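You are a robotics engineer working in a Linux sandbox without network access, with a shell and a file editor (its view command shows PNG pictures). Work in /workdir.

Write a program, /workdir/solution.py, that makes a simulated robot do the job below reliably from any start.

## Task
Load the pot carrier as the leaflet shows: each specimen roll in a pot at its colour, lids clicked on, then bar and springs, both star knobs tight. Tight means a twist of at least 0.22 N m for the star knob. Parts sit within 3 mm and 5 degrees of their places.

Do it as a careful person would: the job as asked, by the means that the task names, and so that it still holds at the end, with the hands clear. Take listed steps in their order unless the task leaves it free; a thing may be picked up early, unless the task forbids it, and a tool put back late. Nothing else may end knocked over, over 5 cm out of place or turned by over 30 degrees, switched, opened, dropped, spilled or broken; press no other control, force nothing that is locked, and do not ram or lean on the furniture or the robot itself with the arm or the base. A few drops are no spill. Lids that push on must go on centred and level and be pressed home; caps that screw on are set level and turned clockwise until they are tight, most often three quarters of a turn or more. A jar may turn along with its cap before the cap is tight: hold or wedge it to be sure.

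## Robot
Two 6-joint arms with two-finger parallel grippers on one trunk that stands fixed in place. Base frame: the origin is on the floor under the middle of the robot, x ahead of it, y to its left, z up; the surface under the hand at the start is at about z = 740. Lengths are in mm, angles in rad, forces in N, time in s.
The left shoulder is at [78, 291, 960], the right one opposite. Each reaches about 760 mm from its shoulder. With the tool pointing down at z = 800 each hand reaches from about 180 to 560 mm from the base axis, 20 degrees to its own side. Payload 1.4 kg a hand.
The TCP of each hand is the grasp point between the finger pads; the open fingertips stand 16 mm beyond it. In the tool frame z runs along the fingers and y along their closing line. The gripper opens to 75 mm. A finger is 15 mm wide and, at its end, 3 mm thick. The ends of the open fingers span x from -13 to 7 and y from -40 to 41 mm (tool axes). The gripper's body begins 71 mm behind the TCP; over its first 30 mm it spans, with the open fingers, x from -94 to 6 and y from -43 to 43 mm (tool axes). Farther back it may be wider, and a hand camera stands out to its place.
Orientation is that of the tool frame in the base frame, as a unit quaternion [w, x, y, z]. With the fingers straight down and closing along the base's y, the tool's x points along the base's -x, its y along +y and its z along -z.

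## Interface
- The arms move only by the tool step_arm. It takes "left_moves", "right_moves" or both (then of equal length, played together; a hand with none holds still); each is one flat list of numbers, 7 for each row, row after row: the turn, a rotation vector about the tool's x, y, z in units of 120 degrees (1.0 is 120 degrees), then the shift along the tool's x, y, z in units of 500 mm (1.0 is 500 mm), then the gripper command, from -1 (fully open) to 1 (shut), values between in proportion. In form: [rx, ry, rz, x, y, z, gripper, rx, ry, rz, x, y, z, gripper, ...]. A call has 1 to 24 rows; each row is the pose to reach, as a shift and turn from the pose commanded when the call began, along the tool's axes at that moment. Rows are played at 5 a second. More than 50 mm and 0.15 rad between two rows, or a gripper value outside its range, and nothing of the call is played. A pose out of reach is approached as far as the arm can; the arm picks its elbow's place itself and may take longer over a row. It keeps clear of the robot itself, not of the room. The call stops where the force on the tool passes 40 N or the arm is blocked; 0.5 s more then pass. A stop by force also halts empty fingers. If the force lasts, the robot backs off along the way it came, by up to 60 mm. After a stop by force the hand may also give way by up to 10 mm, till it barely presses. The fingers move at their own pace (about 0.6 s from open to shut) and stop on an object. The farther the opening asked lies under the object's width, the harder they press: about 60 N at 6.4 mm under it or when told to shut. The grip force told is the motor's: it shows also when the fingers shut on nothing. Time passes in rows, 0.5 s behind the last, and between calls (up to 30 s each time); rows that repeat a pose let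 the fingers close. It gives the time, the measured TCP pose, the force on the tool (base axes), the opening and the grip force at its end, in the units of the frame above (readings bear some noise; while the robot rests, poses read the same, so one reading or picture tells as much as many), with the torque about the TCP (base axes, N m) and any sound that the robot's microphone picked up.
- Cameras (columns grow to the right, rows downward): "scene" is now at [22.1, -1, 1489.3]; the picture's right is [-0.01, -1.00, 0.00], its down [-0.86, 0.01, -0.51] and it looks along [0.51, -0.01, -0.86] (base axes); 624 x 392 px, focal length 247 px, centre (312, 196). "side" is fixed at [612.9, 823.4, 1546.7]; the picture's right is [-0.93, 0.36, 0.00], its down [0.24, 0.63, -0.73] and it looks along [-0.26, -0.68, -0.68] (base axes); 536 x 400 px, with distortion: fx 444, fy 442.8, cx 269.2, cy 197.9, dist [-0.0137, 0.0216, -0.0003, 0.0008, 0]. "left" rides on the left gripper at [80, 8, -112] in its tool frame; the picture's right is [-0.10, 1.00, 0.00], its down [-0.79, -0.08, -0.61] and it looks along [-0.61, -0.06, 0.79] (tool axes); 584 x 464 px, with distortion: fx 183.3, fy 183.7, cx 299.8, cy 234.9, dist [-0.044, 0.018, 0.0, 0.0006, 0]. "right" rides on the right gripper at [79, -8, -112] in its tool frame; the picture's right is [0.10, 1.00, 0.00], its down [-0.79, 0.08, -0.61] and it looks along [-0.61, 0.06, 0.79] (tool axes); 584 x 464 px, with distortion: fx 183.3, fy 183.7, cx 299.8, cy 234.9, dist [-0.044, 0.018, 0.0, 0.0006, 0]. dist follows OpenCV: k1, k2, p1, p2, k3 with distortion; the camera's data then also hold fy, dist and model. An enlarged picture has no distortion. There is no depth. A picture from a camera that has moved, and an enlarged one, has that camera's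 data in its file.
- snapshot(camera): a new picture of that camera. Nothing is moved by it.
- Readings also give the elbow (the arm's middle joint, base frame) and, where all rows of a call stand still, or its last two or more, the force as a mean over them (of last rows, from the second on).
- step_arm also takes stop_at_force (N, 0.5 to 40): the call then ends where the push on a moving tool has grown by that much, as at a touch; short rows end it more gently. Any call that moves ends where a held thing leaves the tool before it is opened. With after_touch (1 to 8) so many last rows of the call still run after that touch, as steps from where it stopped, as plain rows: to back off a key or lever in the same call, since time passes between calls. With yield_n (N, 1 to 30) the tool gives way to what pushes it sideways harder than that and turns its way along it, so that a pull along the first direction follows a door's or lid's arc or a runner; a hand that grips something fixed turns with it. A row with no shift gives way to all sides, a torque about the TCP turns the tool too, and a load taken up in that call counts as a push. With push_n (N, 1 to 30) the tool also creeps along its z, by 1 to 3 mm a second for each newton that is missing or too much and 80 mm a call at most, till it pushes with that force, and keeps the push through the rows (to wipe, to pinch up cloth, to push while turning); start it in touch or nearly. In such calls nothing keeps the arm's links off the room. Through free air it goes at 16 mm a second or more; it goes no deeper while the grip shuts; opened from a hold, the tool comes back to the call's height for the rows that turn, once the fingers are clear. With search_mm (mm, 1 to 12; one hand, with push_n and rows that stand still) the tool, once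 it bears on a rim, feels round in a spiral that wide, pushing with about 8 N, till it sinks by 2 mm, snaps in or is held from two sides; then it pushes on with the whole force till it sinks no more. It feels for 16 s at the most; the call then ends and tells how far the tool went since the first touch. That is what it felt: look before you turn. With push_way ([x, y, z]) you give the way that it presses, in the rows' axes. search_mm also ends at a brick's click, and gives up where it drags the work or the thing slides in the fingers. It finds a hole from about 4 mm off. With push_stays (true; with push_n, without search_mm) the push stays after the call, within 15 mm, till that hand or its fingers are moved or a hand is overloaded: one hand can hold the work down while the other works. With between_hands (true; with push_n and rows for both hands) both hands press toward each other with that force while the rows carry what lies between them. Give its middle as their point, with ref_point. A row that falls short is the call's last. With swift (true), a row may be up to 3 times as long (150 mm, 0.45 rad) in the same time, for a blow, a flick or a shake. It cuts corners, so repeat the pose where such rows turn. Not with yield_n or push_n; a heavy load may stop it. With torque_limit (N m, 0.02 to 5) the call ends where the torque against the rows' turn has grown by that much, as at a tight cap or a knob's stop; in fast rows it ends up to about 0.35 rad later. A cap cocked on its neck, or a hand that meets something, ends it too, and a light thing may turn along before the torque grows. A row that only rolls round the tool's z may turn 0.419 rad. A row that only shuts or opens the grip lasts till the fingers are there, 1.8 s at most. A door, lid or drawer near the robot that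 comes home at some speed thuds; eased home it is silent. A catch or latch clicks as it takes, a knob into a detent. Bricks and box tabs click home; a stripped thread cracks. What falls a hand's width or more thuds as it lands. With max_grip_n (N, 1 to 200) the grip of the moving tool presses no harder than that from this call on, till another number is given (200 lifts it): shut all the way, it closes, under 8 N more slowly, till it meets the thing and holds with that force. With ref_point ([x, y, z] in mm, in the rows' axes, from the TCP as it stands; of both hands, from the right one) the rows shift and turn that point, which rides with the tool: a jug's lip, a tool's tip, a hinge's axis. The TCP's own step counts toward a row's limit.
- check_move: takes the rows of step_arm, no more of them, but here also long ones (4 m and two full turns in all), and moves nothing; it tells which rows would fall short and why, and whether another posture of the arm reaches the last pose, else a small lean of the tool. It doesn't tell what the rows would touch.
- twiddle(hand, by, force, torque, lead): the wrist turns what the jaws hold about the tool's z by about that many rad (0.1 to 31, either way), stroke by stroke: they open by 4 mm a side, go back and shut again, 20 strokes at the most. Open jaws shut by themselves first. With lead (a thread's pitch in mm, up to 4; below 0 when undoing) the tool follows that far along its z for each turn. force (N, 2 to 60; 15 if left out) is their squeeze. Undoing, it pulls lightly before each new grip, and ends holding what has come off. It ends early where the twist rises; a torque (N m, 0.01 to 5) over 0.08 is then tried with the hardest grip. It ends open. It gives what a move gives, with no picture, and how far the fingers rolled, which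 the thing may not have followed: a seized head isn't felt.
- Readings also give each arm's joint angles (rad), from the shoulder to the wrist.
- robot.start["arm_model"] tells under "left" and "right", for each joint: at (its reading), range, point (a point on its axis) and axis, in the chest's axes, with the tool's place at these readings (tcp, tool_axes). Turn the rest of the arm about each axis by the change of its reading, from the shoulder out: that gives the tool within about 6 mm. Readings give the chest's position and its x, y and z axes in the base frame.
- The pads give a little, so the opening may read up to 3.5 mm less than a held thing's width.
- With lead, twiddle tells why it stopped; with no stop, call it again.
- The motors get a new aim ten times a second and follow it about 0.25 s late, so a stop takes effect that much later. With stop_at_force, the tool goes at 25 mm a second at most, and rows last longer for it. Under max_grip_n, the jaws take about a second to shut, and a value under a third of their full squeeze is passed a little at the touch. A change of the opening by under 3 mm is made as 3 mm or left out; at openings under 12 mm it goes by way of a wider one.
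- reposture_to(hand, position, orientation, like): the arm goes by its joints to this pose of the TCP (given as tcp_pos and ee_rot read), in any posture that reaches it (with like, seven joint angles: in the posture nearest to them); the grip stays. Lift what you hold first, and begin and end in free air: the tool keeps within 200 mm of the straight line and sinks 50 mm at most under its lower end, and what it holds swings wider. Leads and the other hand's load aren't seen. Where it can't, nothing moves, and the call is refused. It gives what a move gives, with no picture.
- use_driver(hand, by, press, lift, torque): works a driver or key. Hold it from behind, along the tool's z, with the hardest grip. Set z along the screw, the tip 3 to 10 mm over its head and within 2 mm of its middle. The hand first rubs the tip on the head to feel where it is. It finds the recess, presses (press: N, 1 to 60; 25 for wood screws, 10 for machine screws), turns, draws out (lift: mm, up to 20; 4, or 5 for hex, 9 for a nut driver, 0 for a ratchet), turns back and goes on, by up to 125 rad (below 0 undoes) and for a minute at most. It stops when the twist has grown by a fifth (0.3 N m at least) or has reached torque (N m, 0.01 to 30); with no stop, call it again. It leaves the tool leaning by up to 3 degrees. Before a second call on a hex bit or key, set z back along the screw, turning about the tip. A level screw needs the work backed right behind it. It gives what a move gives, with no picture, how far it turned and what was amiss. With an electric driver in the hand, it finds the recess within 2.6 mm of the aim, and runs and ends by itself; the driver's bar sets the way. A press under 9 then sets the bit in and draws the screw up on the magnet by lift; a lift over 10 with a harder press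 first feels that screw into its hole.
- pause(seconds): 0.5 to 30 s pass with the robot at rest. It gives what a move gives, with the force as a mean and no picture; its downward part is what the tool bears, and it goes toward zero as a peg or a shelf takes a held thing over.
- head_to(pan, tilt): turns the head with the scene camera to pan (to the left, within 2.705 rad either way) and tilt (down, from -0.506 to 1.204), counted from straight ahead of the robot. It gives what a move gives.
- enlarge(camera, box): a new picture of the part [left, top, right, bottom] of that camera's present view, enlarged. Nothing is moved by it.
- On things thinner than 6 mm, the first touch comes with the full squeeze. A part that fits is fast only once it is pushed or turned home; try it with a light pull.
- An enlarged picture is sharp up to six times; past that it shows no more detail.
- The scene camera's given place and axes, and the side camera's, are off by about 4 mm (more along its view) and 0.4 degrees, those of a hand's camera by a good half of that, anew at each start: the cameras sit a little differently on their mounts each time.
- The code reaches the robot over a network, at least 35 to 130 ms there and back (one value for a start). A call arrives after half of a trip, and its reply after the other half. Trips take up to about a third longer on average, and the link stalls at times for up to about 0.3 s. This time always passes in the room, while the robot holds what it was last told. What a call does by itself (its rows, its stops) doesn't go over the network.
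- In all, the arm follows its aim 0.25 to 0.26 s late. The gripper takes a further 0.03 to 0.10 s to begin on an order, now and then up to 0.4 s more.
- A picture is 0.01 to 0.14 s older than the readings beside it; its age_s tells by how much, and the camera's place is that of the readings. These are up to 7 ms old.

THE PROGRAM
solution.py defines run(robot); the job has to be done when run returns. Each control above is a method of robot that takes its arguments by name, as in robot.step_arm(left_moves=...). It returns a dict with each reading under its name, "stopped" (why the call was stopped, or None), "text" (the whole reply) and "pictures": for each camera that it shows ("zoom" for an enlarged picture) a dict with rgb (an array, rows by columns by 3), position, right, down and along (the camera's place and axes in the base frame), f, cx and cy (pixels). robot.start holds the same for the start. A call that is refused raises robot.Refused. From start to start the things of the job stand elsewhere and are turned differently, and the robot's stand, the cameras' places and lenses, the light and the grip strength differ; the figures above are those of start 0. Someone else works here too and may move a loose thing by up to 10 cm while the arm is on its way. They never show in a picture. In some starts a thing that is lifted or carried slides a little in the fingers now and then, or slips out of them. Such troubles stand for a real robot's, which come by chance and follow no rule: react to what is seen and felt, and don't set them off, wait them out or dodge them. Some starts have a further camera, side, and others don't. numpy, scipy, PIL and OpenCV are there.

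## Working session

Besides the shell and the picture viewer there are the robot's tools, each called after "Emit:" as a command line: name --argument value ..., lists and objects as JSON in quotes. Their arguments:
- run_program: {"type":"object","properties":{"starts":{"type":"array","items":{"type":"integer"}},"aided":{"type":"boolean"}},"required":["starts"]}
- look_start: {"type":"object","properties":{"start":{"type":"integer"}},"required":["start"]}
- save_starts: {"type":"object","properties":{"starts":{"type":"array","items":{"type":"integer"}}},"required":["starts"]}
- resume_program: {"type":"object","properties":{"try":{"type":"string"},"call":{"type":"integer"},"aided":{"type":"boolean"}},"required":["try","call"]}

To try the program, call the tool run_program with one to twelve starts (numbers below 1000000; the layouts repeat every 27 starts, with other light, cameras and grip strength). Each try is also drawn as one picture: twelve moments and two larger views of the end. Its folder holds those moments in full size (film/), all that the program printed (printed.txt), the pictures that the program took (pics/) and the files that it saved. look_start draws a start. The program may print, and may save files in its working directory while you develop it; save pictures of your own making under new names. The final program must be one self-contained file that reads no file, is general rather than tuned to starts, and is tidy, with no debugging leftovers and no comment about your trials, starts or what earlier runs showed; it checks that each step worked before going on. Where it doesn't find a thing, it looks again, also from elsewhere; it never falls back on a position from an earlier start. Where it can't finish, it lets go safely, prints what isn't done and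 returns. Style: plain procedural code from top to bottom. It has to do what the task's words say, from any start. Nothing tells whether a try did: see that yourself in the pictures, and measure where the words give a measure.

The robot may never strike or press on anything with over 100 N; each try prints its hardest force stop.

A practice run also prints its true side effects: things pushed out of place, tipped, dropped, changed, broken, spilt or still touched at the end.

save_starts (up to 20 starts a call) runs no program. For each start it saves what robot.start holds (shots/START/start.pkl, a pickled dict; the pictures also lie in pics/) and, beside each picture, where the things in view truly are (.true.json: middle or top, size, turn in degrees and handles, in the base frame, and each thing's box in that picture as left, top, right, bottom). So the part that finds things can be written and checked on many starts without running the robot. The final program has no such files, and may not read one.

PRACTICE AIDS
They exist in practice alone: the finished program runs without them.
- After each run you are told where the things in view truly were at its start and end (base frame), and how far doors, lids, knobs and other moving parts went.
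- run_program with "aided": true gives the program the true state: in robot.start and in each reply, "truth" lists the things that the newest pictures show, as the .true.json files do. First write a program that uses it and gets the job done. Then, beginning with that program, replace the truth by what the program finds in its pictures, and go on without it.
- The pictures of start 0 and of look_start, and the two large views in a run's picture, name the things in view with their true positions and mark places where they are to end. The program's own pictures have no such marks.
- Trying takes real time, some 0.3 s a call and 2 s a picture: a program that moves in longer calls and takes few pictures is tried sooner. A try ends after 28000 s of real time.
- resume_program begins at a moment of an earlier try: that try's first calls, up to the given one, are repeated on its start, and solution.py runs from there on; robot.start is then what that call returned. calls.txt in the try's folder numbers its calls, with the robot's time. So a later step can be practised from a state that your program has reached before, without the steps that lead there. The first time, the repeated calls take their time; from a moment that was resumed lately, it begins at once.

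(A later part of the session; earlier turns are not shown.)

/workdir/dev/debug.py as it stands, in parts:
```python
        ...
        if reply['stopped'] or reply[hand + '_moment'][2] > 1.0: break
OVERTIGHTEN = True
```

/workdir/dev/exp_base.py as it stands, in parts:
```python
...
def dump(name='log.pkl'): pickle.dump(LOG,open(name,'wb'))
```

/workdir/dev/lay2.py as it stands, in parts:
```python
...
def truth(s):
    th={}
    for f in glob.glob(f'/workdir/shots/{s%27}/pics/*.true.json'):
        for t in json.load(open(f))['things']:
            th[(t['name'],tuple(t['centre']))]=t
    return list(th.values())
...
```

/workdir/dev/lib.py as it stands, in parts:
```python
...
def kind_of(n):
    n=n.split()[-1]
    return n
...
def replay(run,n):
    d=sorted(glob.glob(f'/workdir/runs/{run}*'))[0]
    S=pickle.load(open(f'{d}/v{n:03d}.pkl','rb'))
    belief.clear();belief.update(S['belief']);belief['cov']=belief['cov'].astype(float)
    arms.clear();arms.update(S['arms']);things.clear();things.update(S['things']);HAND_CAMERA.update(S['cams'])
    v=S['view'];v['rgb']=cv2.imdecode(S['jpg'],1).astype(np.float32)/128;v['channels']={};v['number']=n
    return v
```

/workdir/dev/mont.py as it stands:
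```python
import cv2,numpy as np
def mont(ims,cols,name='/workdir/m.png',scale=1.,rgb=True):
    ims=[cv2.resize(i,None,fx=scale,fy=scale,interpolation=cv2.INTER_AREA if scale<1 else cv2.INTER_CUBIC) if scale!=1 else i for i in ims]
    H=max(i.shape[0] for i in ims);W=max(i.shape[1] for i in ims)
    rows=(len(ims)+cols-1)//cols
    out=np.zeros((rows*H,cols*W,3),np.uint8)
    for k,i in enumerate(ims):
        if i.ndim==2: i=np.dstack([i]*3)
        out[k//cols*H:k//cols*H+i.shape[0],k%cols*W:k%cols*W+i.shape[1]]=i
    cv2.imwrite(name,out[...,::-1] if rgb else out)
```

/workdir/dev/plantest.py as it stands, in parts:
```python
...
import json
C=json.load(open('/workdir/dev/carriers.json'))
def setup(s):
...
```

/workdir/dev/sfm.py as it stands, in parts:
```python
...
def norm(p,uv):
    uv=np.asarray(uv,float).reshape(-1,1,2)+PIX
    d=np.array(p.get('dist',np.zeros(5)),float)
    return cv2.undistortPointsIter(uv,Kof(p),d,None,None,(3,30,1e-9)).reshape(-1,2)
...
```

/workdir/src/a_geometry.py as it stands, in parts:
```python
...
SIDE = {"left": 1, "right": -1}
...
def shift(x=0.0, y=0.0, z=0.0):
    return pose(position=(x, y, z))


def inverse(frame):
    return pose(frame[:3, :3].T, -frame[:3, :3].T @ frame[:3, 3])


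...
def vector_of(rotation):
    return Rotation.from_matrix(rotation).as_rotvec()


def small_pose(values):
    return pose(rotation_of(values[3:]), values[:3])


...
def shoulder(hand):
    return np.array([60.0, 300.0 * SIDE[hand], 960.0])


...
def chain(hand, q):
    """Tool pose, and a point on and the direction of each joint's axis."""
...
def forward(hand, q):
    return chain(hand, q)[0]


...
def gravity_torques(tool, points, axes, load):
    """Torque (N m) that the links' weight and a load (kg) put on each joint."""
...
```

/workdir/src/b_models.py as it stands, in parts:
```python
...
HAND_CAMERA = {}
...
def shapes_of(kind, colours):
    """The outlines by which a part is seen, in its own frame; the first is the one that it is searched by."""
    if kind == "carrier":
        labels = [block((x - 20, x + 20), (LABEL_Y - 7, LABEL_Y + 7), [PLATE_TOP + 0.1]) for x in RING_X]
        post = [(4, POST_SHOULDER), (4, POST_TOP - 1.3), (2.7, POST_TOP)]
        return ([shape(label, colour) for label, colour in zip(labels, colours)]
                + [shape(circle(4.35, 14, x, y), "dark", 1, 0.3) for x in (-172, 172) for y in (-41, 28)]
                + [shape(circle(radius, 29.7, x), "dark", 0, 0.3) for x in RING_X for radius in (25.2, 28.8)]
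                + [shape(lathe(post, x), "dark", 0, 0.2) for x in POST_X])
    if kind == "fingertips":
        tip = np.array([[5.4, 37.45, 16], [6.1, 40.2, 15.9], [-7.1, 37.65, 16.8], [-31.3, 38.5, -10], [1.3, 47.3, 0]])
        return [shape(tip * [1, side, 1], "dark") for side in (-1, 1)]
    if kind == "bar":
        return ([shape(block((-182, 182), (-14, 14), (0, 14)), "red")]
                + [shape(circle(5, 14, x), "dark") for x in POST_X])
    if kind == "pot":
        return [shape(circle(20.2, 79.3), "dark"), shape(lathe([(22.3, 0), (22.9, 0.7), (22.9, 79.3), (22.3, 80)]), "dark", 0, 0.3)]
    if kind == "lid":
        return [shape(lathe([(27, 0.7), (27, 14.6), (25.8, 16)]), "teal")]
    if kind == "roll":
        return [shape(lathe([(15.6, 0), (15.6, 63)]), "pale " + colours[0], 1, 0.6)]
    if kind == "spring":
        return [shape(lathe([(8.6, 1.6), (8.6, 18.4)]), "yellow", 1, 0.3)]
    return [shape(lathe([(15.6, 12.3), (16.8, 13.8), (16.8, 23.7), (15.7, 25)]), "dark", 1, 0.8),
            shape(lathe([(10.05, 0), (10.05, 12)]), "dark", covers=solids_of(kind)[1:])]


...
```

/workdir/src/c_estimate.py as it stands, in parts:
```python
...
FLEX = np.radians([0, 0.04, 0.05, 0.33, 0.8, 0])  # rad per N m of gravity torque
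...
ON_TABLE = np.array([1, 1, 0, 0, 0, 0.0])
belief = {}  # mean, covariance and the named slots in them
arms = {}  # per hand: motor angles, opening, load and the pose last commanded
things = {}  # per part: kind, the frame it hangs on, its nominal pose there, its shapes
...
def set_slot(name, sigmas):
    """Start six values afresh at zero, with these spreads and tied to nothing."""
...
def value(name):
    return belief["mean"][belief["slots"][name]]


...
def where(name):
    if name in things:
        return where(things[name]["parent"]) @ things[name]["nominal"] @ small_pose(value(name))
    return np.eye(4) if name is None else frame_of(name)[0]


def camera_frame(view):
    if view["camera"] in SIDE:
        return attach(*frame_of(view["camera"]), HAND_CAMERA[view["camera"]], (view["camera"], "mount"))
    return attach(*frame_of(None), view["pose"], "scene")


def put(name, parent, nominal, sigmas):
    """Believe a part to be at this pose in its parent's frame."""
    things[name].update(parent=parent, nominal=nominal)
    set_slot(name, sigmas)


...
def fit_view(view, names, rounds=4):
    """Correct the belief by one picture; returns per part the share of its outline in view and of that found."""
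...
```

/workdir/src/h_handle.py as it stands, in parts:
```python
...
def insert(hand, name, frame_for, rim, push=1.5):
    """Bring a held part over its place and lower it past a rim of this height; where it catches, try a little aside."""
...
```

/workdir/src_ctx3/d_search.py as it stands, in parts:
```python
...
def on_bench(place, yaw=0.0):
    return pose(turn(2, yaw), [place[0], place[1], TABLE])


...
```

```bash
cd /workdir && sed -i 's/^OVERTIGHTEN = True/OVERTIGHTEN = False/' dev/debug.py && for s in 103 111 109 100; do echo == $s; grep -n -B4 -m3 "MISHAP" runs/016_start$s/log.txt | cut -c1-200; done; grep -B3 "MISHAP the knob" runs/016_start100/log.txt | cut -c1-200;  grep -B3 -A2 "MISHAP" runs/016_start108/log.txt | cut -c1-200
```

```text
== 103
239-   in pot blue [0.0, 0.0, 0.0, 0.23]
240-fetch lid 1 [ 365.81 -362.87] 0.49 right 20 0 None
241-   way 0.46 [[-54.0, -492.0, 1019.0], [-54.0, -492.0, 1019.0], [348.0, -359.0, 929.0], [348.0, -359.0, 857.0]]
242-   look 149 {'carrier': (1.0, 0.46), 'lid 1': (1.0, 0.09), 'lid 2': (1.0, 0.33), 'lid 3': (0.75, 0.22), 'lid 4': (0.54, 0.31), 'spring 2': (1.0, 0.0), 'knob 1': (1.0, 0.33)}
243:MISHAP the lid 1 is not where it was 687.6 {'call': 365, 'pic': 149}
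--
280-checkpoint load_lid-108 771.4 cpu 60 rss 193
281-fetch lid 2 [ 463.77 -406.1 ] 0.34 right 10 0 None
282-   way 0.43 [[421.0, 42.0, 882.0], [421.0, 42.0, 882.0], [455.0, -404.0, 857.0], [455.0, -404.0, 857.0]]
283-   look 174 {'carrier': (1.0, 0.0), 'lid 2': (1.0, 0.03), 'lid 3': (1.0, 0.07), 'lid 4': (1.0, 0.03)}
284:MISHAP the lid 2 is not where it was 780.0 {'call': 411, 'pic': 174}
285-   way 0.5 [[455.0, -405.0, 857.0], [455.0, -405.0, 1001.0], [-54.0, -495.0, 1019.0], [-54.0, -495.0, 1019.0]]
286-fetch lid 2 [ 463.71 -406.04] 0.34 right 10 0 None
287-   way 0.5 [[-53.0, -497.0, 1019.0], [-53.0, -497.0, 1019.0], [455.0, -404.0, 1001.0], [455.0, -404.0, 857.0]]
288-   look 183 {'carrier': (1.0, 0.0), 'lid 2': (1.0, 0.04), 'lid 3': (1.0, 0.22), 'lid 4': (1.0, 0.05)}
289:MISHAP the lid 2 is not where it was 810.0 {'call': 417, 'pic': 183}
== 111
8-  calibrated right [ 0.06 -0.98  0.12 -1.49 -0.02  1.96] [ 3.02 -1.18  3.32 -0.   -0.   -0.  ]
9-   way 0.47 [[438.0, -101.0, 940.0], [438.0, -101.0, 940.0], [510.0, 157.0, 934.0], [510.0, 157.0, 880.0]]
10-   look 17 {'pot 4': (1.0, 1.0)}
11-   look 19 {'pot 2': (1.0, 0.47), 'pot 3': (0.33, 0.5), 'pot 4': (1.0, 0.31), 'blue roll': (1.0, 0.54)}
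12:MISHAP the pot 4 is not where it was 63.6 {'call': 11, 'pic': 19}
--
14-fetch pot 4 [524.82 199.4 ] 1.9 right 60 24 None
15-   way 48.45 [[-55.0, -496.0, 1019.0], [-55.0, -496.0, 1019.0], [510.0, 157.0, 898.0], [510.0, 157.0, 880.0]]
16-   look 28 {'pot 4': (1.0, 1.0)}
17-   look 30 {'pot 2': (1.0, 0.47), 'pot 3': (0.33, 0.44), 'pot 4': (1.0, 0.34)}
18:MISHAP the pot 4 is not where it was 101.4 {'call': 18, 'pic': 30}
--
20-fetch pot 4 [525.05 199.41] 1.9 right 60 24 None
21-   way 48.45 [[-57.0, -494.0, 1018.0], [-57.0, -494.0, 1018.0], [510.0, 157.0, 898.0], [510.0, 157.0, 880.0]]
22-   look 39 {'pot 4': (1.0, 1.0)}
23-   look 41 {'pot 2': (1.0, 0.47), 'pot 3': (0.34, 0.41), 'pot 4': (1.0, 0.35), 'blue roll': (1.0, 0.55)}
24:MISHAP the pot 4 is not where it was 138.7 {'call': 25, 'pic': 41}
== 109
221-   look 135 {'lid 3': (1.0, 0.93)}
222-   look 137 {'pot 1': (0.49, 0.32), 'lid 1': (0.68, 0.49), 'lid 3': (1.0, 0.73), 'knob 2': (1.0, 0.46)}
223-   settle 1 0.87
224-   look 139 {'carrier': (1.0, 0.38), 'lid 3': (1.0, 0.01), 'lid 4': (1.0, 0.41)}
225:MISHAP the fingers did not get round the lid 3 585.1 {'call': 284, 'pic': 139}
--
234-   look 150 {'lid 3': (1.0, 0.95)}
235-   look 152 {'pot 1': (0.46, 0.03), 'lid 3': (1.0, 0.75), 'knob 2': (1.0, 0.49)}
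236-   settle 1 1.07
237-   look 154 {'carrier': (1.0, 0.34), 'lid 3': (1.0, 0.4)}
238:MISHAP the fingers did not get round the lid 3 631.8 {'call': 295, 'pic': 154}
--
247-   look 165 {'lid 3': (1.0, 0.95)}
248-   look 167 {'pot 1': (0.51, 0.0), 'lid 3': (1.0, 0.75), 'knob 2': (1.0, 0.46)}
249-   settle 0 1.78
250-   look 169 {'carrier': (1.0, 0.41), 'lid 3': (1.0, 0.14), 'knob 1': (1.0, 0.59)}
251:MISHAP the fingers did not get round the lid 3 678.2 {'call': 305, 'pic': 169}
== 100
265-   look 151 {'lid 1': (1.0, 0.97)}
266-   look 153 {'lid 1': (1.0, 0.94)}
267-   settle 1 0.96
268-   look 155 {'lid 1': (1.0, 0.39)}
269:MISHAP the fingers did not get round the lid 1 699.7 {'call': 346, 'pic': 155}
--
273-   look 164 {'lid 1': (1.0, 0.95)}
274-   look 166 {'lid 1': (1.0, 0.95)}
275-   settle 1 1.19
276-   look 168 {'lid 1': (1.0, 0.37)}
277:MISHAP the fingers did not get round the lid 1 738.8 {'call': 355, 'pic': 168}
--
281-   look 177 {'lid 1': (1.0, 0.96)}
282-   look 179 {'lid 1': (1.0, 0.98)}
283-   settle 1 1.78
284-   look 181 {'lid 1': (1.0, 0.44)}
285:MISHAP the fingers did not get round the lid 1 778.2 {'call': 364, 'pic': 181}
   call 1058 t 1429.3 left 6 {'max_grip_n': 50} F [1.5, -0.8, 1.0] M [0.08, 0.17, -0.05] w 34.3 50.3 None []
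   twists [0.04 0.03 0.07 0.05 0.06 0.08 0.02 0.03] 34.3 [-0.85  0.68 -0.09  0.13  0.04 -0.26]
   look 327 {'spring 1': (0.65, 0.93), 'knob 1': (1.0, 0.45)}
MISHAP the knob 1 is not on its post 1446.9 {'call': 744, 'pic': 327}
  calibrated left [ 0.64  1.62 -2.04  3.71  1.18 -1.79] [ 2.09  2.96  3.56  0.    0.   -0.  ]
   way 0.43 [[411.0, 35.0, 943.0], [411.0, 35.0, 943.0], [418.0, 429.0, 864.0], [418.0, 429.0, 864.0]]
   look 17 {'carrier': (1.0, 0.44), 'pot 1': (0.75, 0.25), 'pot 3': (1.0, 0.52), 'pot 4': (1.0, 0.06), 'red roll': (1.0, 0.1), 'yellow roll': (0.67, 0.01), 'blue roll': (0.81, 0.0)}
MISHAP the pot 4 is not where it was 75.7 {'call': 14, 'pic': 17}
   way 0.43 [[417.0, 428.0, 862.0], [417.0, 428.0, 862.0], [-54.0, 495.0, 1019.0], [-54.0, 495.0, 1019.0]]
fetch pot 3 [504.74 270.24] 0.99 left 45 0 None
```

```bash
cd /workdir && cat > dev/fv.py <<'E'
# fv.py "016_start103:148,149 016_start111:19" cols scale
import sys,glob,cv2
sys.path.insert(0,'/workdir/dev')
from mont import mont
ims=[]
for spec in sys.argv[1].split():
    r,ns=spec.split(':')
    d=sorted(glob.glob(f'/workdir/runs/*{r}'))[-1]
    ims+=[cv2.imread(f'{d}/f{n:03d}.jpg') for n in eval(ns+',' if not ns.startswith('r') else ns)]
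mont([i for i in ims if i is not None],int(sys.argv[2]) if len(sys.argv)>2 else 3,rgb=False,scale=float(sys.argv[3]) if len(sys.argv)>3 else .75)
E
python3 dev/fv.py "103:148,149,173 111:18,19 109:138,139 100:155,327 108:16,17 109:136" 4 .72
```

```text
(no output)
```

View /workdir/m.png

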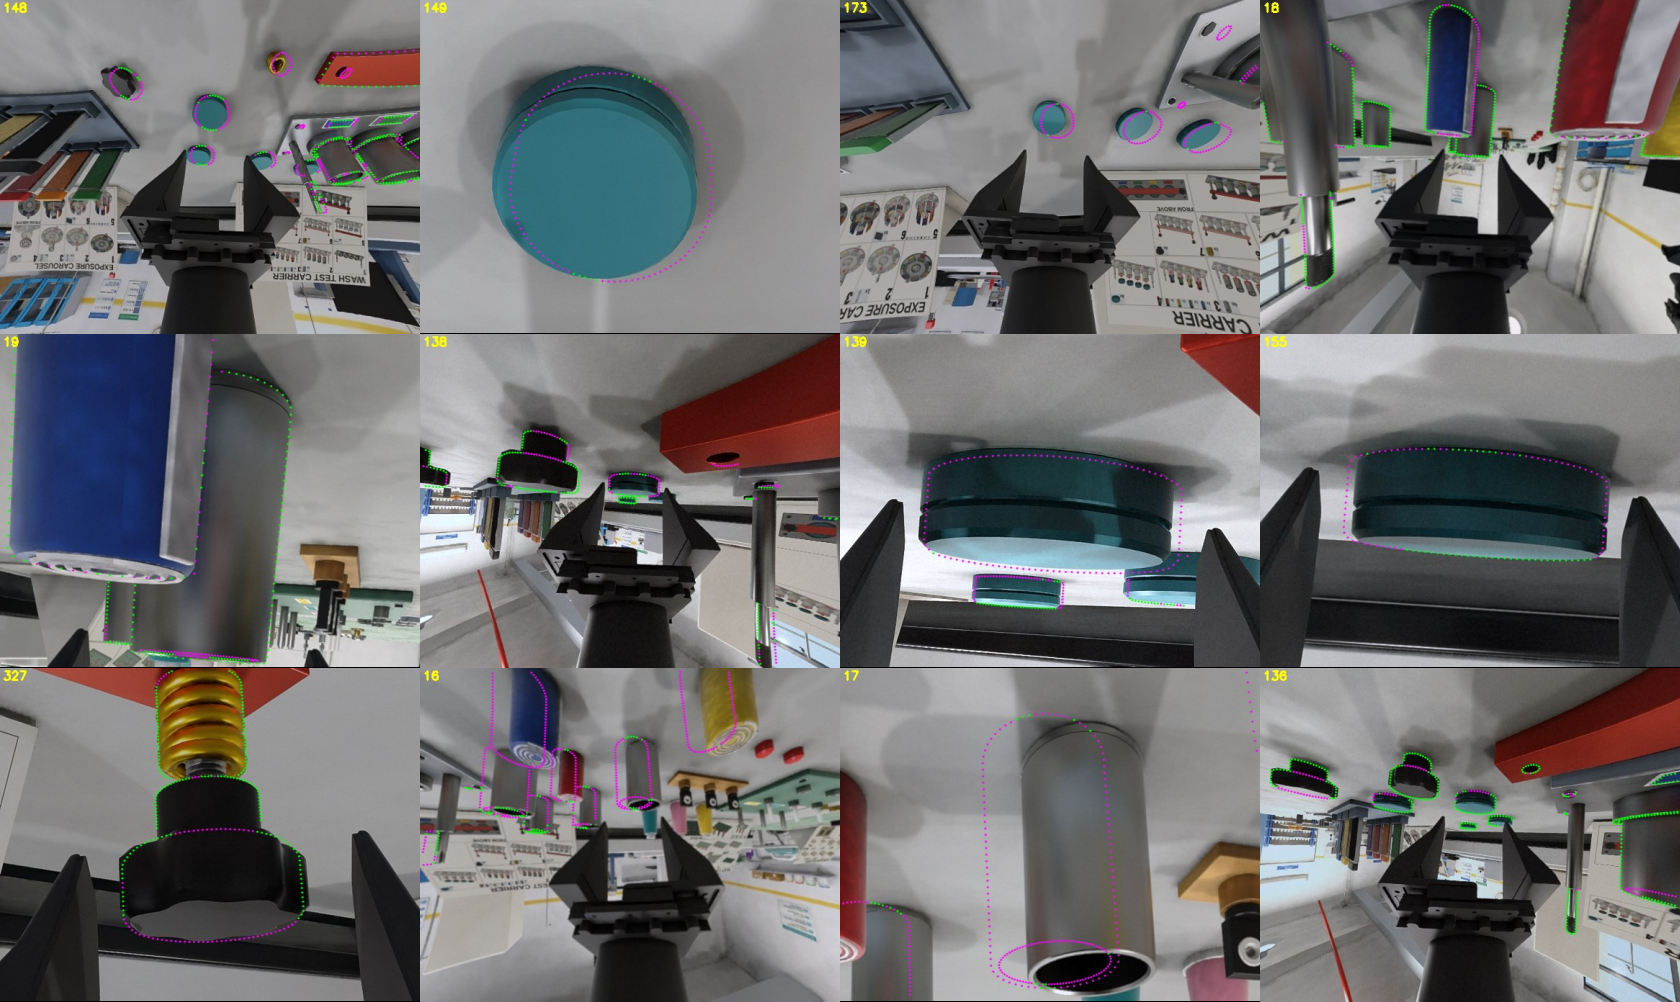

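```bash
cd /workdir && grep -n -B12 "calibrated" runs/016_start103/log.txt | grep -v "settle\|way\|in pot" | cut -c1-250; sed -n 244,279p runs/016_start103/log.txt | grep -v "push\|settle" | cut -c1-220;  head -9 runs/016_start108/log.txt | cut -c1-250; grep -h calibrated runs/016_*/log.txt
```

```text
1-fetch pot 4 [434.72 301.32] 0.6 left 35 0 None
3-   look 9 {}
5-   look 11 {}
7-   look 13 {'knob 1': (0.7, 0.44), 'knob 2': (0.5, 0.58)}
8:  calibrated left [ 0.2   2.1  -2.22  3.29  3.32 -0.16] [ 1.36  4.16 -1.31  0.    0.    0.  ]
--
169-   peck 0 42.0 [ 0.78 -0.33 37.24]
170-   down [ 1.49 -0.71  2.11]
171-placed yellow roll 462.6
172-checkpoint load_roll-36 462.6 cpu 42 rss 201
173-fetch green roll [254.   204.75] 0.69 right 20 0 None
176-   look 111 {'pot 1': (1.0, 0.75), 'pot 4': (0.38, 1.0)}
178-   look 113 {'pot 1': (0.38, 0.83), 'pot 4': (1.0, 0.98)}
180-   look 115 {'pot 1': (1.0, 0.93), 'pot 4': (0.65, 1.0)}
181:  calibrated right [-1.89  2.83 -2.36  6.08  1.43  2.19] [-0.31 -0.14  1.23  0.01 -0.   -0.  ]
   way 0.46 [[348.0, -357.0, 858.0], [348.0, -357.0, 930.0], [-54.0, -495.0, 1019.0], [-54.0, -495.0, 1019.0]]
   head 158 {'pot 1': (1.0, 0.98), 'pot 2': (1.0, 0.95), 'pot 3': (1.0, 0.91), 'pot 4': (1.0, 0.93)}
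   in pot red [0.3, 0.01, 0.0, 0.0]
   in pot yellow [0.1, 0.22, 0.0, 0.0]
   in pot green [0.0, 0.01, 0.15, 0.0]
   in pot blue [0.0, 0.0, 0.0, 0.23]
fetch lid 1 [ 363.79 -363.67] 0.49 right 20 0 None
   way 0.47 [[-55.0, -495.0, 1017.0], [-55.0, -495.0, 1017.0], [346.0, -360.0, 947.0], [346.0, -360.0, 857.0]]
   look 160 {'lid 1': (1.0, 0.97), 'lid 2': (1.0, 0.42), 'lid 3': (0.75, 0.39), 'lid 4': (0.54, 0.38), 'spring 2': (1.0, 0.13), 'knob 1': (1.0, 0.44)}
   look 162 {'lid 1': (1.0, 1.0), 'lid 2': (1.0, 0.5), 'lid 3': (0.65, 0.53), 'spring 1': (0.4, 0.16), 'spring 2': (1.0, 0.1), 'knob 1': (1.0, 0.56)}
   look 164 {'carrier': (0.78, 0.59), 'pot 4': (0.31, 0.5), 'lid 1': (1.0, 0.83), 'lid 2': (1.0, 0.52), 'spring 2': (1.0, 0.09), 'knob 1': (1.0, 0.31)}
   call 539 t 724.1 right 6 {'max_grip_n': 30} F [0.0, 0.5, 0.7] M [-0.01, -0.02, 0.01] w 53.0 26.9 None []
   yaw 6 0.29
   way 0.45 [[355.0, -369.0, 774.0], [355.0, -369.0, 900.0], [433.0, 55.0, 900.0], [433.0, 55.0, 870.0]]
   look 166 {'lid 1': (0.74, 0.94)}
   in hand 0.5 True [-0.13  0.15 -0.69] [ 0.08 -0.39  0.  ]
   look 168 {'lid 1': (0.74, 0.93)}
   in hand 0.5 True [-0.05  0.18 -0.71] [ 0.18 -0.22  0.  ]
   look 170 {'lid 1': (0.74, 0.94)}
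   in hand 0.5 True [ 0.    0.19 -0.83] [ 0.23 -0.39  0.  ]
   peck 0 7.0 [ 0.55 -1.    0.21]
   down [-0.52 -1.31 -3.4 ]
   call 573 t 763.7 right 2 {} F [0.3, 0.0, 15.1] M [-0.03, 0.13, -0.06] w 53.0 27.4 None ['heard: snap']
   look 172 {'lid 1': (1.0, 0.88)}
placed lid 1 True [-0.09 -0.21 -0.68] [ 0.09 -0.26  0.  ] 771.4
fetch pot 4 [456.42 440.41] 0.99 left 45 0 None
   way 0.5 [[-53.0, 495.0, 1018.0], [-53.0, 495.0, 1018.0], [394.0, 215.0, 1010.0], [394.0, 215.0, 1010.0]]
   look 9 {'lid 4': (0.94, 0.87)}
   way 0.47 [[392.0, 222.0, 1007.0], [392.0, 222.0, 1007.0], [427.0, 75.0, 950.0], [427.0, 75.0, 950.0]]
   look 11 {'lid 4': (0.38, 0.67), 'green roll': (0.42, 0.44)}
   way 0.47 [[425.0, 79.0, 952.0], [425.0, 79.0, 952.0], [410.0, 34.0, 940.0], [410.0, 34.0, 940.0]]
   look 13 {'lid 4': (1.0, 0.75), 'knob 2': (1.0, 0.55)}
  calibrated left [ 0.64  1.62 -2.04  3.71  1.18 -1.79] [ 2.09  2.96  3.56  0.    0.   -0.  ]
   way 0.43 [[411.0, 35.0, 943.0], [411.0, 35.0, 943.0], [418.0, 429.0, 864.0], [418.0, 429.0, 864.0]]
  calibrated right [-1.79  0.56 -0.66  3.    1.93  0.34] [ 3.06 -1.58  4.74  0.   -0.   -0.  ]
  calibrated left [-0.8  -0.55 -0.08  0.74  0.18 -0.23] [-0.48 -0.11 -1.37 -0.    0.   -0.  ]
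  calibrated left [ 0.23  0.95 -1.64  2.41 -0.42 -1.69] [-0.83  3.79  7.81  0.   -0.   -0.  ]
  calibrated left [ 0.2   2.1  -2.22  3.29  3.32 -0.16] [ 1.36  4.16 -1.31  0.    0.    0.  ]
  calibrated right [-1.89  2.83 -2.36  6.08  1.43  2.19] [-0.31 -0.14  1.23  0.01 -0.   -0.  ]
  calibrated left [-0.86  1.01 -2.03  1.62  1.88 -1.64] [-1.36  1.27 -1.11  0.    0.    0.  ]
  calibrated right [ 1.88 -1.13  0.26 -0.25 -3.56 -1.43] [ 0.84 -0.8   3.16 -0.01 -0.   -0.01]
  calibrated left [ 1.76 -0.73  0.43  1.22 -1.31  0.02] [ 1.44 -2.69  0.03  0.   -0.   -0.  ]
  calibrated right [ 0.22  0.22 -0.83  0.38  0.26  2.28] [-1.49 -0.54 -2.23  0.   -0.   -0.  ]
  calibrated left [ 0.64  1.62 -2.04  3.71  1.18 -1.79] [ 2.09  2.96  3.56  0.    0.   -0.  ]
  calibrated right [ 1.35 -0.55 -0.25 -0.34 -0.31  0.81] [ 0.22  2.94 -5.3  -0.   -0.    0.  ]
  calibrated left [ 0.64 -0.16 -0.89 -1.33 -1.41 -1.3 ] [ 0.21  0.77 -0.13 -0.   -0.   -0.  ]
  calibrated right [-1.79  2.05 -2.95  3.14  0.27  2.55] [ 1.5   2.94  1.99  0.   -0.    0.  ]
  calibrated left [-0.18 -0.71  0.08  0.36 -0.53  1.37] [ 0.89  1.14  2.36 -0.   -0.   -0.  ]
  calibrated right [ 0.06 -0.98  0.12 -1.49 -0.02  1.96] [ 3.02 -1.18  3.32 -0.   -0.   -0.  ]
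```

```bash
cd /workdir && python3 dev/fv.py "108:range(8,16)" 4 .72
```

```text
[ WARN:0@0.052] global loadsave.cpp:275 findDecoder imread_('/workdir/runs/016_start108/f014.jpg'): can't open/read file: check file path/integrity
```

View /workdir/m.png

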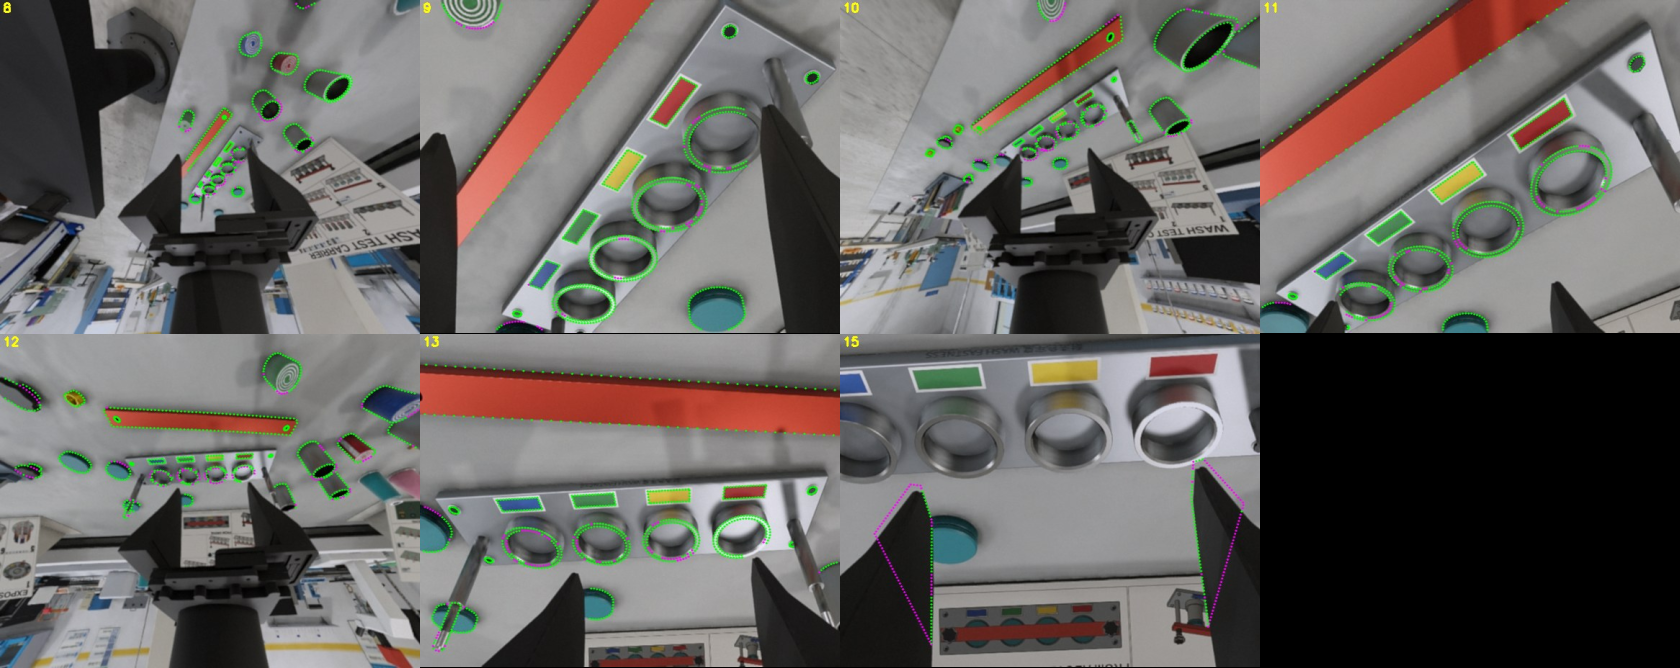

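```bash
cd /workdir && cat > dev/poses.py <<'E'
# independent camera poses of all wide hand views of a run, against true part places
from lib import *
from lay2 import truth
import json,os
C=json.load(open('/workdir/dev/carriers.json'))
run=sys.argv[1];s=int(run.split('start')[1])%27
d=glob.glob(f'/workdir/runs/{run}')[0];out=[]
TH=truth(s)
NS=sorted(int(f[-7:-4]) for f in glob.glob(d+'/v*.pkl'))
for n in NS[:int(sys.argv[2])]:
    S=pickle.load(open(f'{d}/v{n:03d}.pkl','rb'))
    if S['view']['camera']=='scene' or not S['view']['dist'].any(): continue
    v=replay(run,n);h=v['camera'];things.pop('fingertips',None)
    x,y,a=C[str(s)];old=where('carrier')
    put('carrier',None,on_bench([round(x/50)*50,round(y/50)*50],round(a/(np.pi/4))*np.pi/4) if s not in(7,23) else on_bench([x,y],a),np.zeros(6))
    for name in list(things):
        t=things[name]
        if t['parent'] is None and name!='carrier':
            c=[u for u in TH if kind_of(u['name'])==t['kind']];p=where(name)[:2,3]
            u=min(c,key=lambda u:np.linalg.norm(u['centre'][:2]-p))
            if np.linalg.norm(u['centre'][:2]-p)>25: t['shapes']=[];continue
            put(name,None,on_bench(u['centre'][:2],np.radians(u['yaw'])),ON_TABLE*.4+[0,0,0,0,0,.008*(name=='bar')])
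        elif t['parent'] in SIDE: t['shapes']=[]
        elif name!='carrier': put(name,t['parent'],t['nominal'],ON_TABLE*.5)
    for k in('offset','flex','play'):
        m=value((h,k)).copy();set_slot((h,k),np.zeros(6));value((h,k))[:]=m
    for it in range(3):
        m=value((h,'mount')).copy();set_slot((h,'mount'),[8,8,8,.03,.03,.03]);value((h,'mount'))[:]=m
        v.pop('mask',None);sup=fit_view(v,list(things),5)
    g=sum(l['good'].sum() for l in v['lines']);tot=sum(len(l['good']) for l in v['lines'])
    sl=belief['slots'][h,'mount']
    out.append(dict(n=n,h=h,q=arms[h]['q'],load=arms[h]['load'],way=arms[h]['way'],cam=camera_frame(v)[0],cov=belief['cov'][sl,sl].copy(),good=g/max(tot,1),tot=tot,nom=HAND_CAMERA[h]))
pickle.dump(out,open(f'/tmp/poses_{run}.pkl','wb'))
E
cat > dev/fitk2.py <<'E'
from lib import *
from scipy.optimize import least_squares
def model(h,o,p,extra):
    tq=gravity_torques(*chain(h,o['q']),o['load'])
    q=o['q']+p[:6]+(FLEX+p[12:18])*tq
    if 'play' in extra: q=q+p[18:24]*np.sign(tq)
    if 'scale' in extra: q=q+p[24:30]*(o['q']-[0,.5,0,-1,0,0])
    if 'way' in extra: q=q+p[30:36]*o['way']
    T=forward(h,q)
    if 'base' in extra: T=shift(*shoulder(h))@small_pose(p[36:42])@shift(*-shoulder(h))@T
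    return T@o['nom']@small_pose(p[6:12])
SIG=np.r_[np.radians([2,2,2,3,3,3]),3,3,4,.005,.005,.005,np.radians([0,.05,.08,.4,.5,.3])+1e-6,np.radians([.5]*6),[.02]*6,np.radians([.3]*6),3,3,3,.01,.01,.01]
def fit(O,h,extra,show=False):
    def res(p,raw=False):
        r=[]
        for o in O:
            E=inverse(o['cam'])@model(h,o,p,extra);e=np.r_[E[:3,3],vector_of(E[:3,:3])]
            r.append(e if raw else o['W']@e)
        return np.array(r) if raw else np.r_[np.ravel(r),p/SIG]
    s=least_squares(res,np.zeros(42),x_scale=SIG,loss='soft_l1',max_nfev=12)
    R=res(s.x,True);p=s.x
    print(h,len(O),extra,'cost %.0f'%s.cost,'rms',np.sqrt((R[:,:3]**2).mean(0)),np.degrees(np.sqrt((R[:,3:]**2).mean(0))))
    print('    off',np.degrees(p[:6]),'mount',p[6:9],np.degrees(p[9:12]),'flex',np.degrees(p[12:18]+FLEX))
    for k,sl,f in(('play',slice(18,24),57.3),('scale',slice(24,30),100),('way',slice(30,36),57.3),('base',slice(36,42),np.r_[1,1,1,57.3,57.3,57.3])):
        if k in extra: print('    ',k,p[sl]*f)
    if show:
        for o,r in zip(O,R): print(o['n'],np.degrees(o['q']).round(),r[:3],np.degrees(r[3:]),round(o['good'],2))
if __name__=='__main__':
  for run in sys.argv[1].split():
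    A=pickle.load(open(f'/tmp/poses_{run}.pkl','rb'))
    for h in SIDE:
        O=[o for o in A if o['h']==h and o['good']>.7 and o['tot']>150]
        for o in O: o['W']=np.linalg.inv(np.linalg.cholesky(o['cov']+np.diag([.3,.3,.3,.001,.001,.001])**2))
        print(run,h,len(O),'of',sum(o['h']==h for o in A))
        if len(O)>8:
            for extra in eval(sys.argv[2]): fit(O,h,extra)
E
cd dev && (python3 poses.py 016_start108 330 & python3 poses.py 016_start103 330; wait) && python3 fitk2.py "016_start108 016_start103" "[(),('play','scale','way','base')]"
```

```text
016_start108 left 62 of 86
left 62 () cost 1706 rms [5.67 3.   2.45] [0.56 0.33 0.42]
    off [ 0.72  2.71 -3.18  4.21  0.54 -1.73] mount [-0.56  2.36  6.53] [0.42 0.26 0.24] flex [-0.   -0.01 -0.1   1.41  1.15  0.03]
left 62 ('play', 'scale', 'way', 'base') cost 522 rms [1.44 1.87 1.31] [0.36 0.3  0.28]
    off [-0.    1.83 -2.38  4.47  0.77 -1.26] mount [1.06 1.2  4.07] [0.17 0.03 0.01] flex [-0.    0.05  0.03  0.42  0.81  0.  ]
     play [-0.    0.11 -0.15  0.12  0.   -0.01]
     scale [-1.42 -0.76  0.33 -0.01 -0.33 -0.08]
     way [-0.11 -0.02  0.02  0.04 -0.01 -0.09]
     base [ 6.87 -1.86  0.93  0.15 -0.52 -0.  ]
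016_start108 right 44 of 49
right 44 () cost 215 rms [1.11 1.09 0.91] [0.14 0.17 0.21]
    off [-0.01 -1.09  0.5  -0.93  0.02  1.32] mount [ 0.32  3.57 -5.87] [-0.09 -0.09 -0.09] flex [-0.    0.07  0.04  0.5   1.48  0.01]
right 44 ('play', 'scale', 'way', 'base') cost 74 rms [0.74 0.71 0.74] [0.16 0.17 0.1 ]
    off [-0.02 -0.28  0.34 -0.72  0.09  1.22] mount [-0.3   2.59 -5.65] [-0.15  0.04  0.02] flex [-0.    0.04  0.05  0.44  0.88 -0.  ]
     play [ 0.   -0.02  0.02 -0.02  0.02 -0.01]
     scale [-0.07 -0.15 -0.18 -0.22 -0.91 -0.2 ]
     way [-0.11 -0.02 -0.02 -0.02 -0.01 -0.01]
     base [-0.71  1.22 -0.33 -0.06 -0.63 -0.  ]
016_start103 left 54 of 58
left 54 () cost 1252 rms [5.51 2.96 2.39] [0.37 0.24 0.27]
    off [ 0.15  2.97 -3.26  3.75  3.09  0.09] mount [0.98 4.18 0.58] [ 0.44 -0.01 -0.03] flex [ 0.   -0.04  0.06  0.73 -0.63  0.02]
left 54 ('play', 'scale', 'way', 'base') cost 93 rms [0.49 0.52 0.81] [0.11 0.09 0.06]
    off [-0.56  0.35  0.58  3.48  2.84  0.99] mount [ 0.73 -0.17 -0.97] [-0.11  0.06  0.02] flex [ 0.    0.06 -0.06  0.61  1.08  0.  ]
     play [ 0.    0.02  0.04  0.07 -0.01  0.04]
     scale [-0.01 -0.37 -0.23  0.11 -0.71  0.1 ]
     way [-0.12 -0.02 -0.   -0.01 -0.02 -0.01]
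     base [14.38 -4.69 -1.56 -0.12 -1.1  -0.04]
016_start103 right 23 of 26
right 23 () cost 1232 rms [12.67  5.39  4.18] [0.63 0.38 0.28]
    off [-4.63  2.21 -4.49  8.5   2.9   4.84] mount [10.88  3.82 15.96] [ 0.13 -0.1  -0.37] flex [-0.    0.03  0.23  0.83  0.77  0.  ]
right 23 ('play', 'scale', 'way', 'base') cost 508 rms [5.67 1.89 2.98] [0.42 0.78 0.2 ]
    off [-0.51  2.2  -2.08  7.26  1.6   1.55] mount [0.51 0.05 1.91] [0.2  0.06 0.02] flex [0.   0.03 0.05 0.71 0.81 0.  ]
     play [-0.    0.13 -0.13  0.2   0.44  0.12]
     scale [-1.79 -2.25 -0.83 -1.93 -0.49 -0.01]
     way [-0.03  0.1   0.06  0.09  0.03 -0.02]
     base [16.72 -8.22 -2.24 -0.2  -1.21 -0.04]
```

```bash
cd /workdir/dev && cat > /tmp/t.py <<'E'
import sys;sys.path.insert(0,'/workdir/dev')
from lib import *
for s in (100,102,103,106,107,108,109,110):
    f=sorted(glob.glob(f'/workdir/runs/016_start{s}/cp_load_pot108.pkl'))[0]
    S=pickle.load(open(f,'rb'));r=S['reply']
    h='left';a=r[h+'_joint angles'];side=1
    q=np.array([-side * a[0], a[1], a[3] - np.pi / 2, a[4] - np.pi / 2,side * (a[5] - np.pi / 2), side * a[6]])
    print(s,r['chest position'],np.array(r['chest axes'])[0],np.array(r['chest axes'])[2],forward(h,q)[:3,3]-r[h+'_tcp_pos'],a[2])
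for s in range(0,27,2):
    r=pickle.load(open(f'/workdir/shots/{s}/start.pkl','rb'));print(s,r['chest position'],r['chest axes'][0],r['pictures']['scene']['position'])
from lay2 import truth
print([t['centre'] for t in truth(22)][:3])
E
python3 /tmp/t.py
```

```text
100 [-0.1, 0.0, 960.2] [1. 0. 0.] [0. 0. 1.] [0.16 0.15 0.24] 0.0
102 [0.0, -0.0, 960.2] [1. 0. 0.] [0. 0. 1.] [ 0.12  0.14 -0.31] 0.0
103 [0.1, -0.2, 959.9] [1. 0. 0.] [0. 0. 1.] [ 0.11  0.23 -0.6 ] 0.0
106 [0.1, -0.0, 959.9] [1. 0. 0.] [0. 0. 1.] [-0.32 -0.18  0.25] 0.0
107 [0.1, -0.2, 960.1] [1. 0. 0.] [0. 0. 1.] [-0.64 -0.59  0.15] 0.0
108 [-0.1, 0.1, 960.1] [1. 0. 0.] [0. 0. 1.] [0.33 0.29 0.25] 0.0
109 [-0.2, -0.0, 959.9] [1. 0. 0.] [0. 0. 1.] [-0.12 -0.38 -0.13] 0.0
110 [0.1, 0.1, 960.0] [1. 0. 0.] [0. 0. 1.] [ 0.04 -0.2   0.26] 0.0
0 [0.1, 0.0, 960.1] [1.0, 0.0004, 0.0] [  22.1   -1.  1489.3]
2 [-0.1, -0.1, 960.1] [1.0, 0.0, 0.0] [  15.3   18.7 1485.4]
4 [0.0, 0.2, 959.9] [1.0, 0.0, 0.0] [  12.6   -3.2 1480.8]
6 [0.1, -0.0, 960.0] [1.0, 0.0004, 0.0] [  14.1    0.5 1481.9]
8 [0.0, -0.0, 959.9] [1.0, 0.0004, 0.0] [  17.2  -16.9 1486.6]
10 [-0.1, 0.1, 959.9] [1.0, 0.0004, 0.0] [  21.8   -8.3 1489.5]
12 [-0.0, -0.1, 960.0] [1.0, 0.0004, 0.0] [  21.4    5.6 1488.8]
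14 [0.0, -0.1, 960.0] [1.0, 0.0004, 0.0] [  18.9   -2.7 1486.2]
16 [0.2, -0.0, 960.1] [1.0, 0.0004, 0.0] [   9.8  -21.  1481.5]
18 [0.0, -0.2, 960.0] [1.0, 0.0004, 0.0] [  30.2  -18.9 1502.2]
20 [-0.1, 0.1, 959.9] [1.0, 0.0, 0.0] [  12.2   -0.8 1480.1]
22 [-0.3, 0.1, 960.0] [1.0, 0.0004, 0.0] [  16.   -11.  1484.4]
24 [0.0, 0.1, 960.0] [1.0, 0.0, 0.0] [  19.4   -9.  1487.2]
26 [0.0, 0.1, 959.9] [1.0, 0.0004, 0.0] [  21.3   -1.3 1488.5]
[[430.0, 302.0, 780.0], [229.0, 79.0, 772.0], [453.0, 169.0, 780.0]]
```

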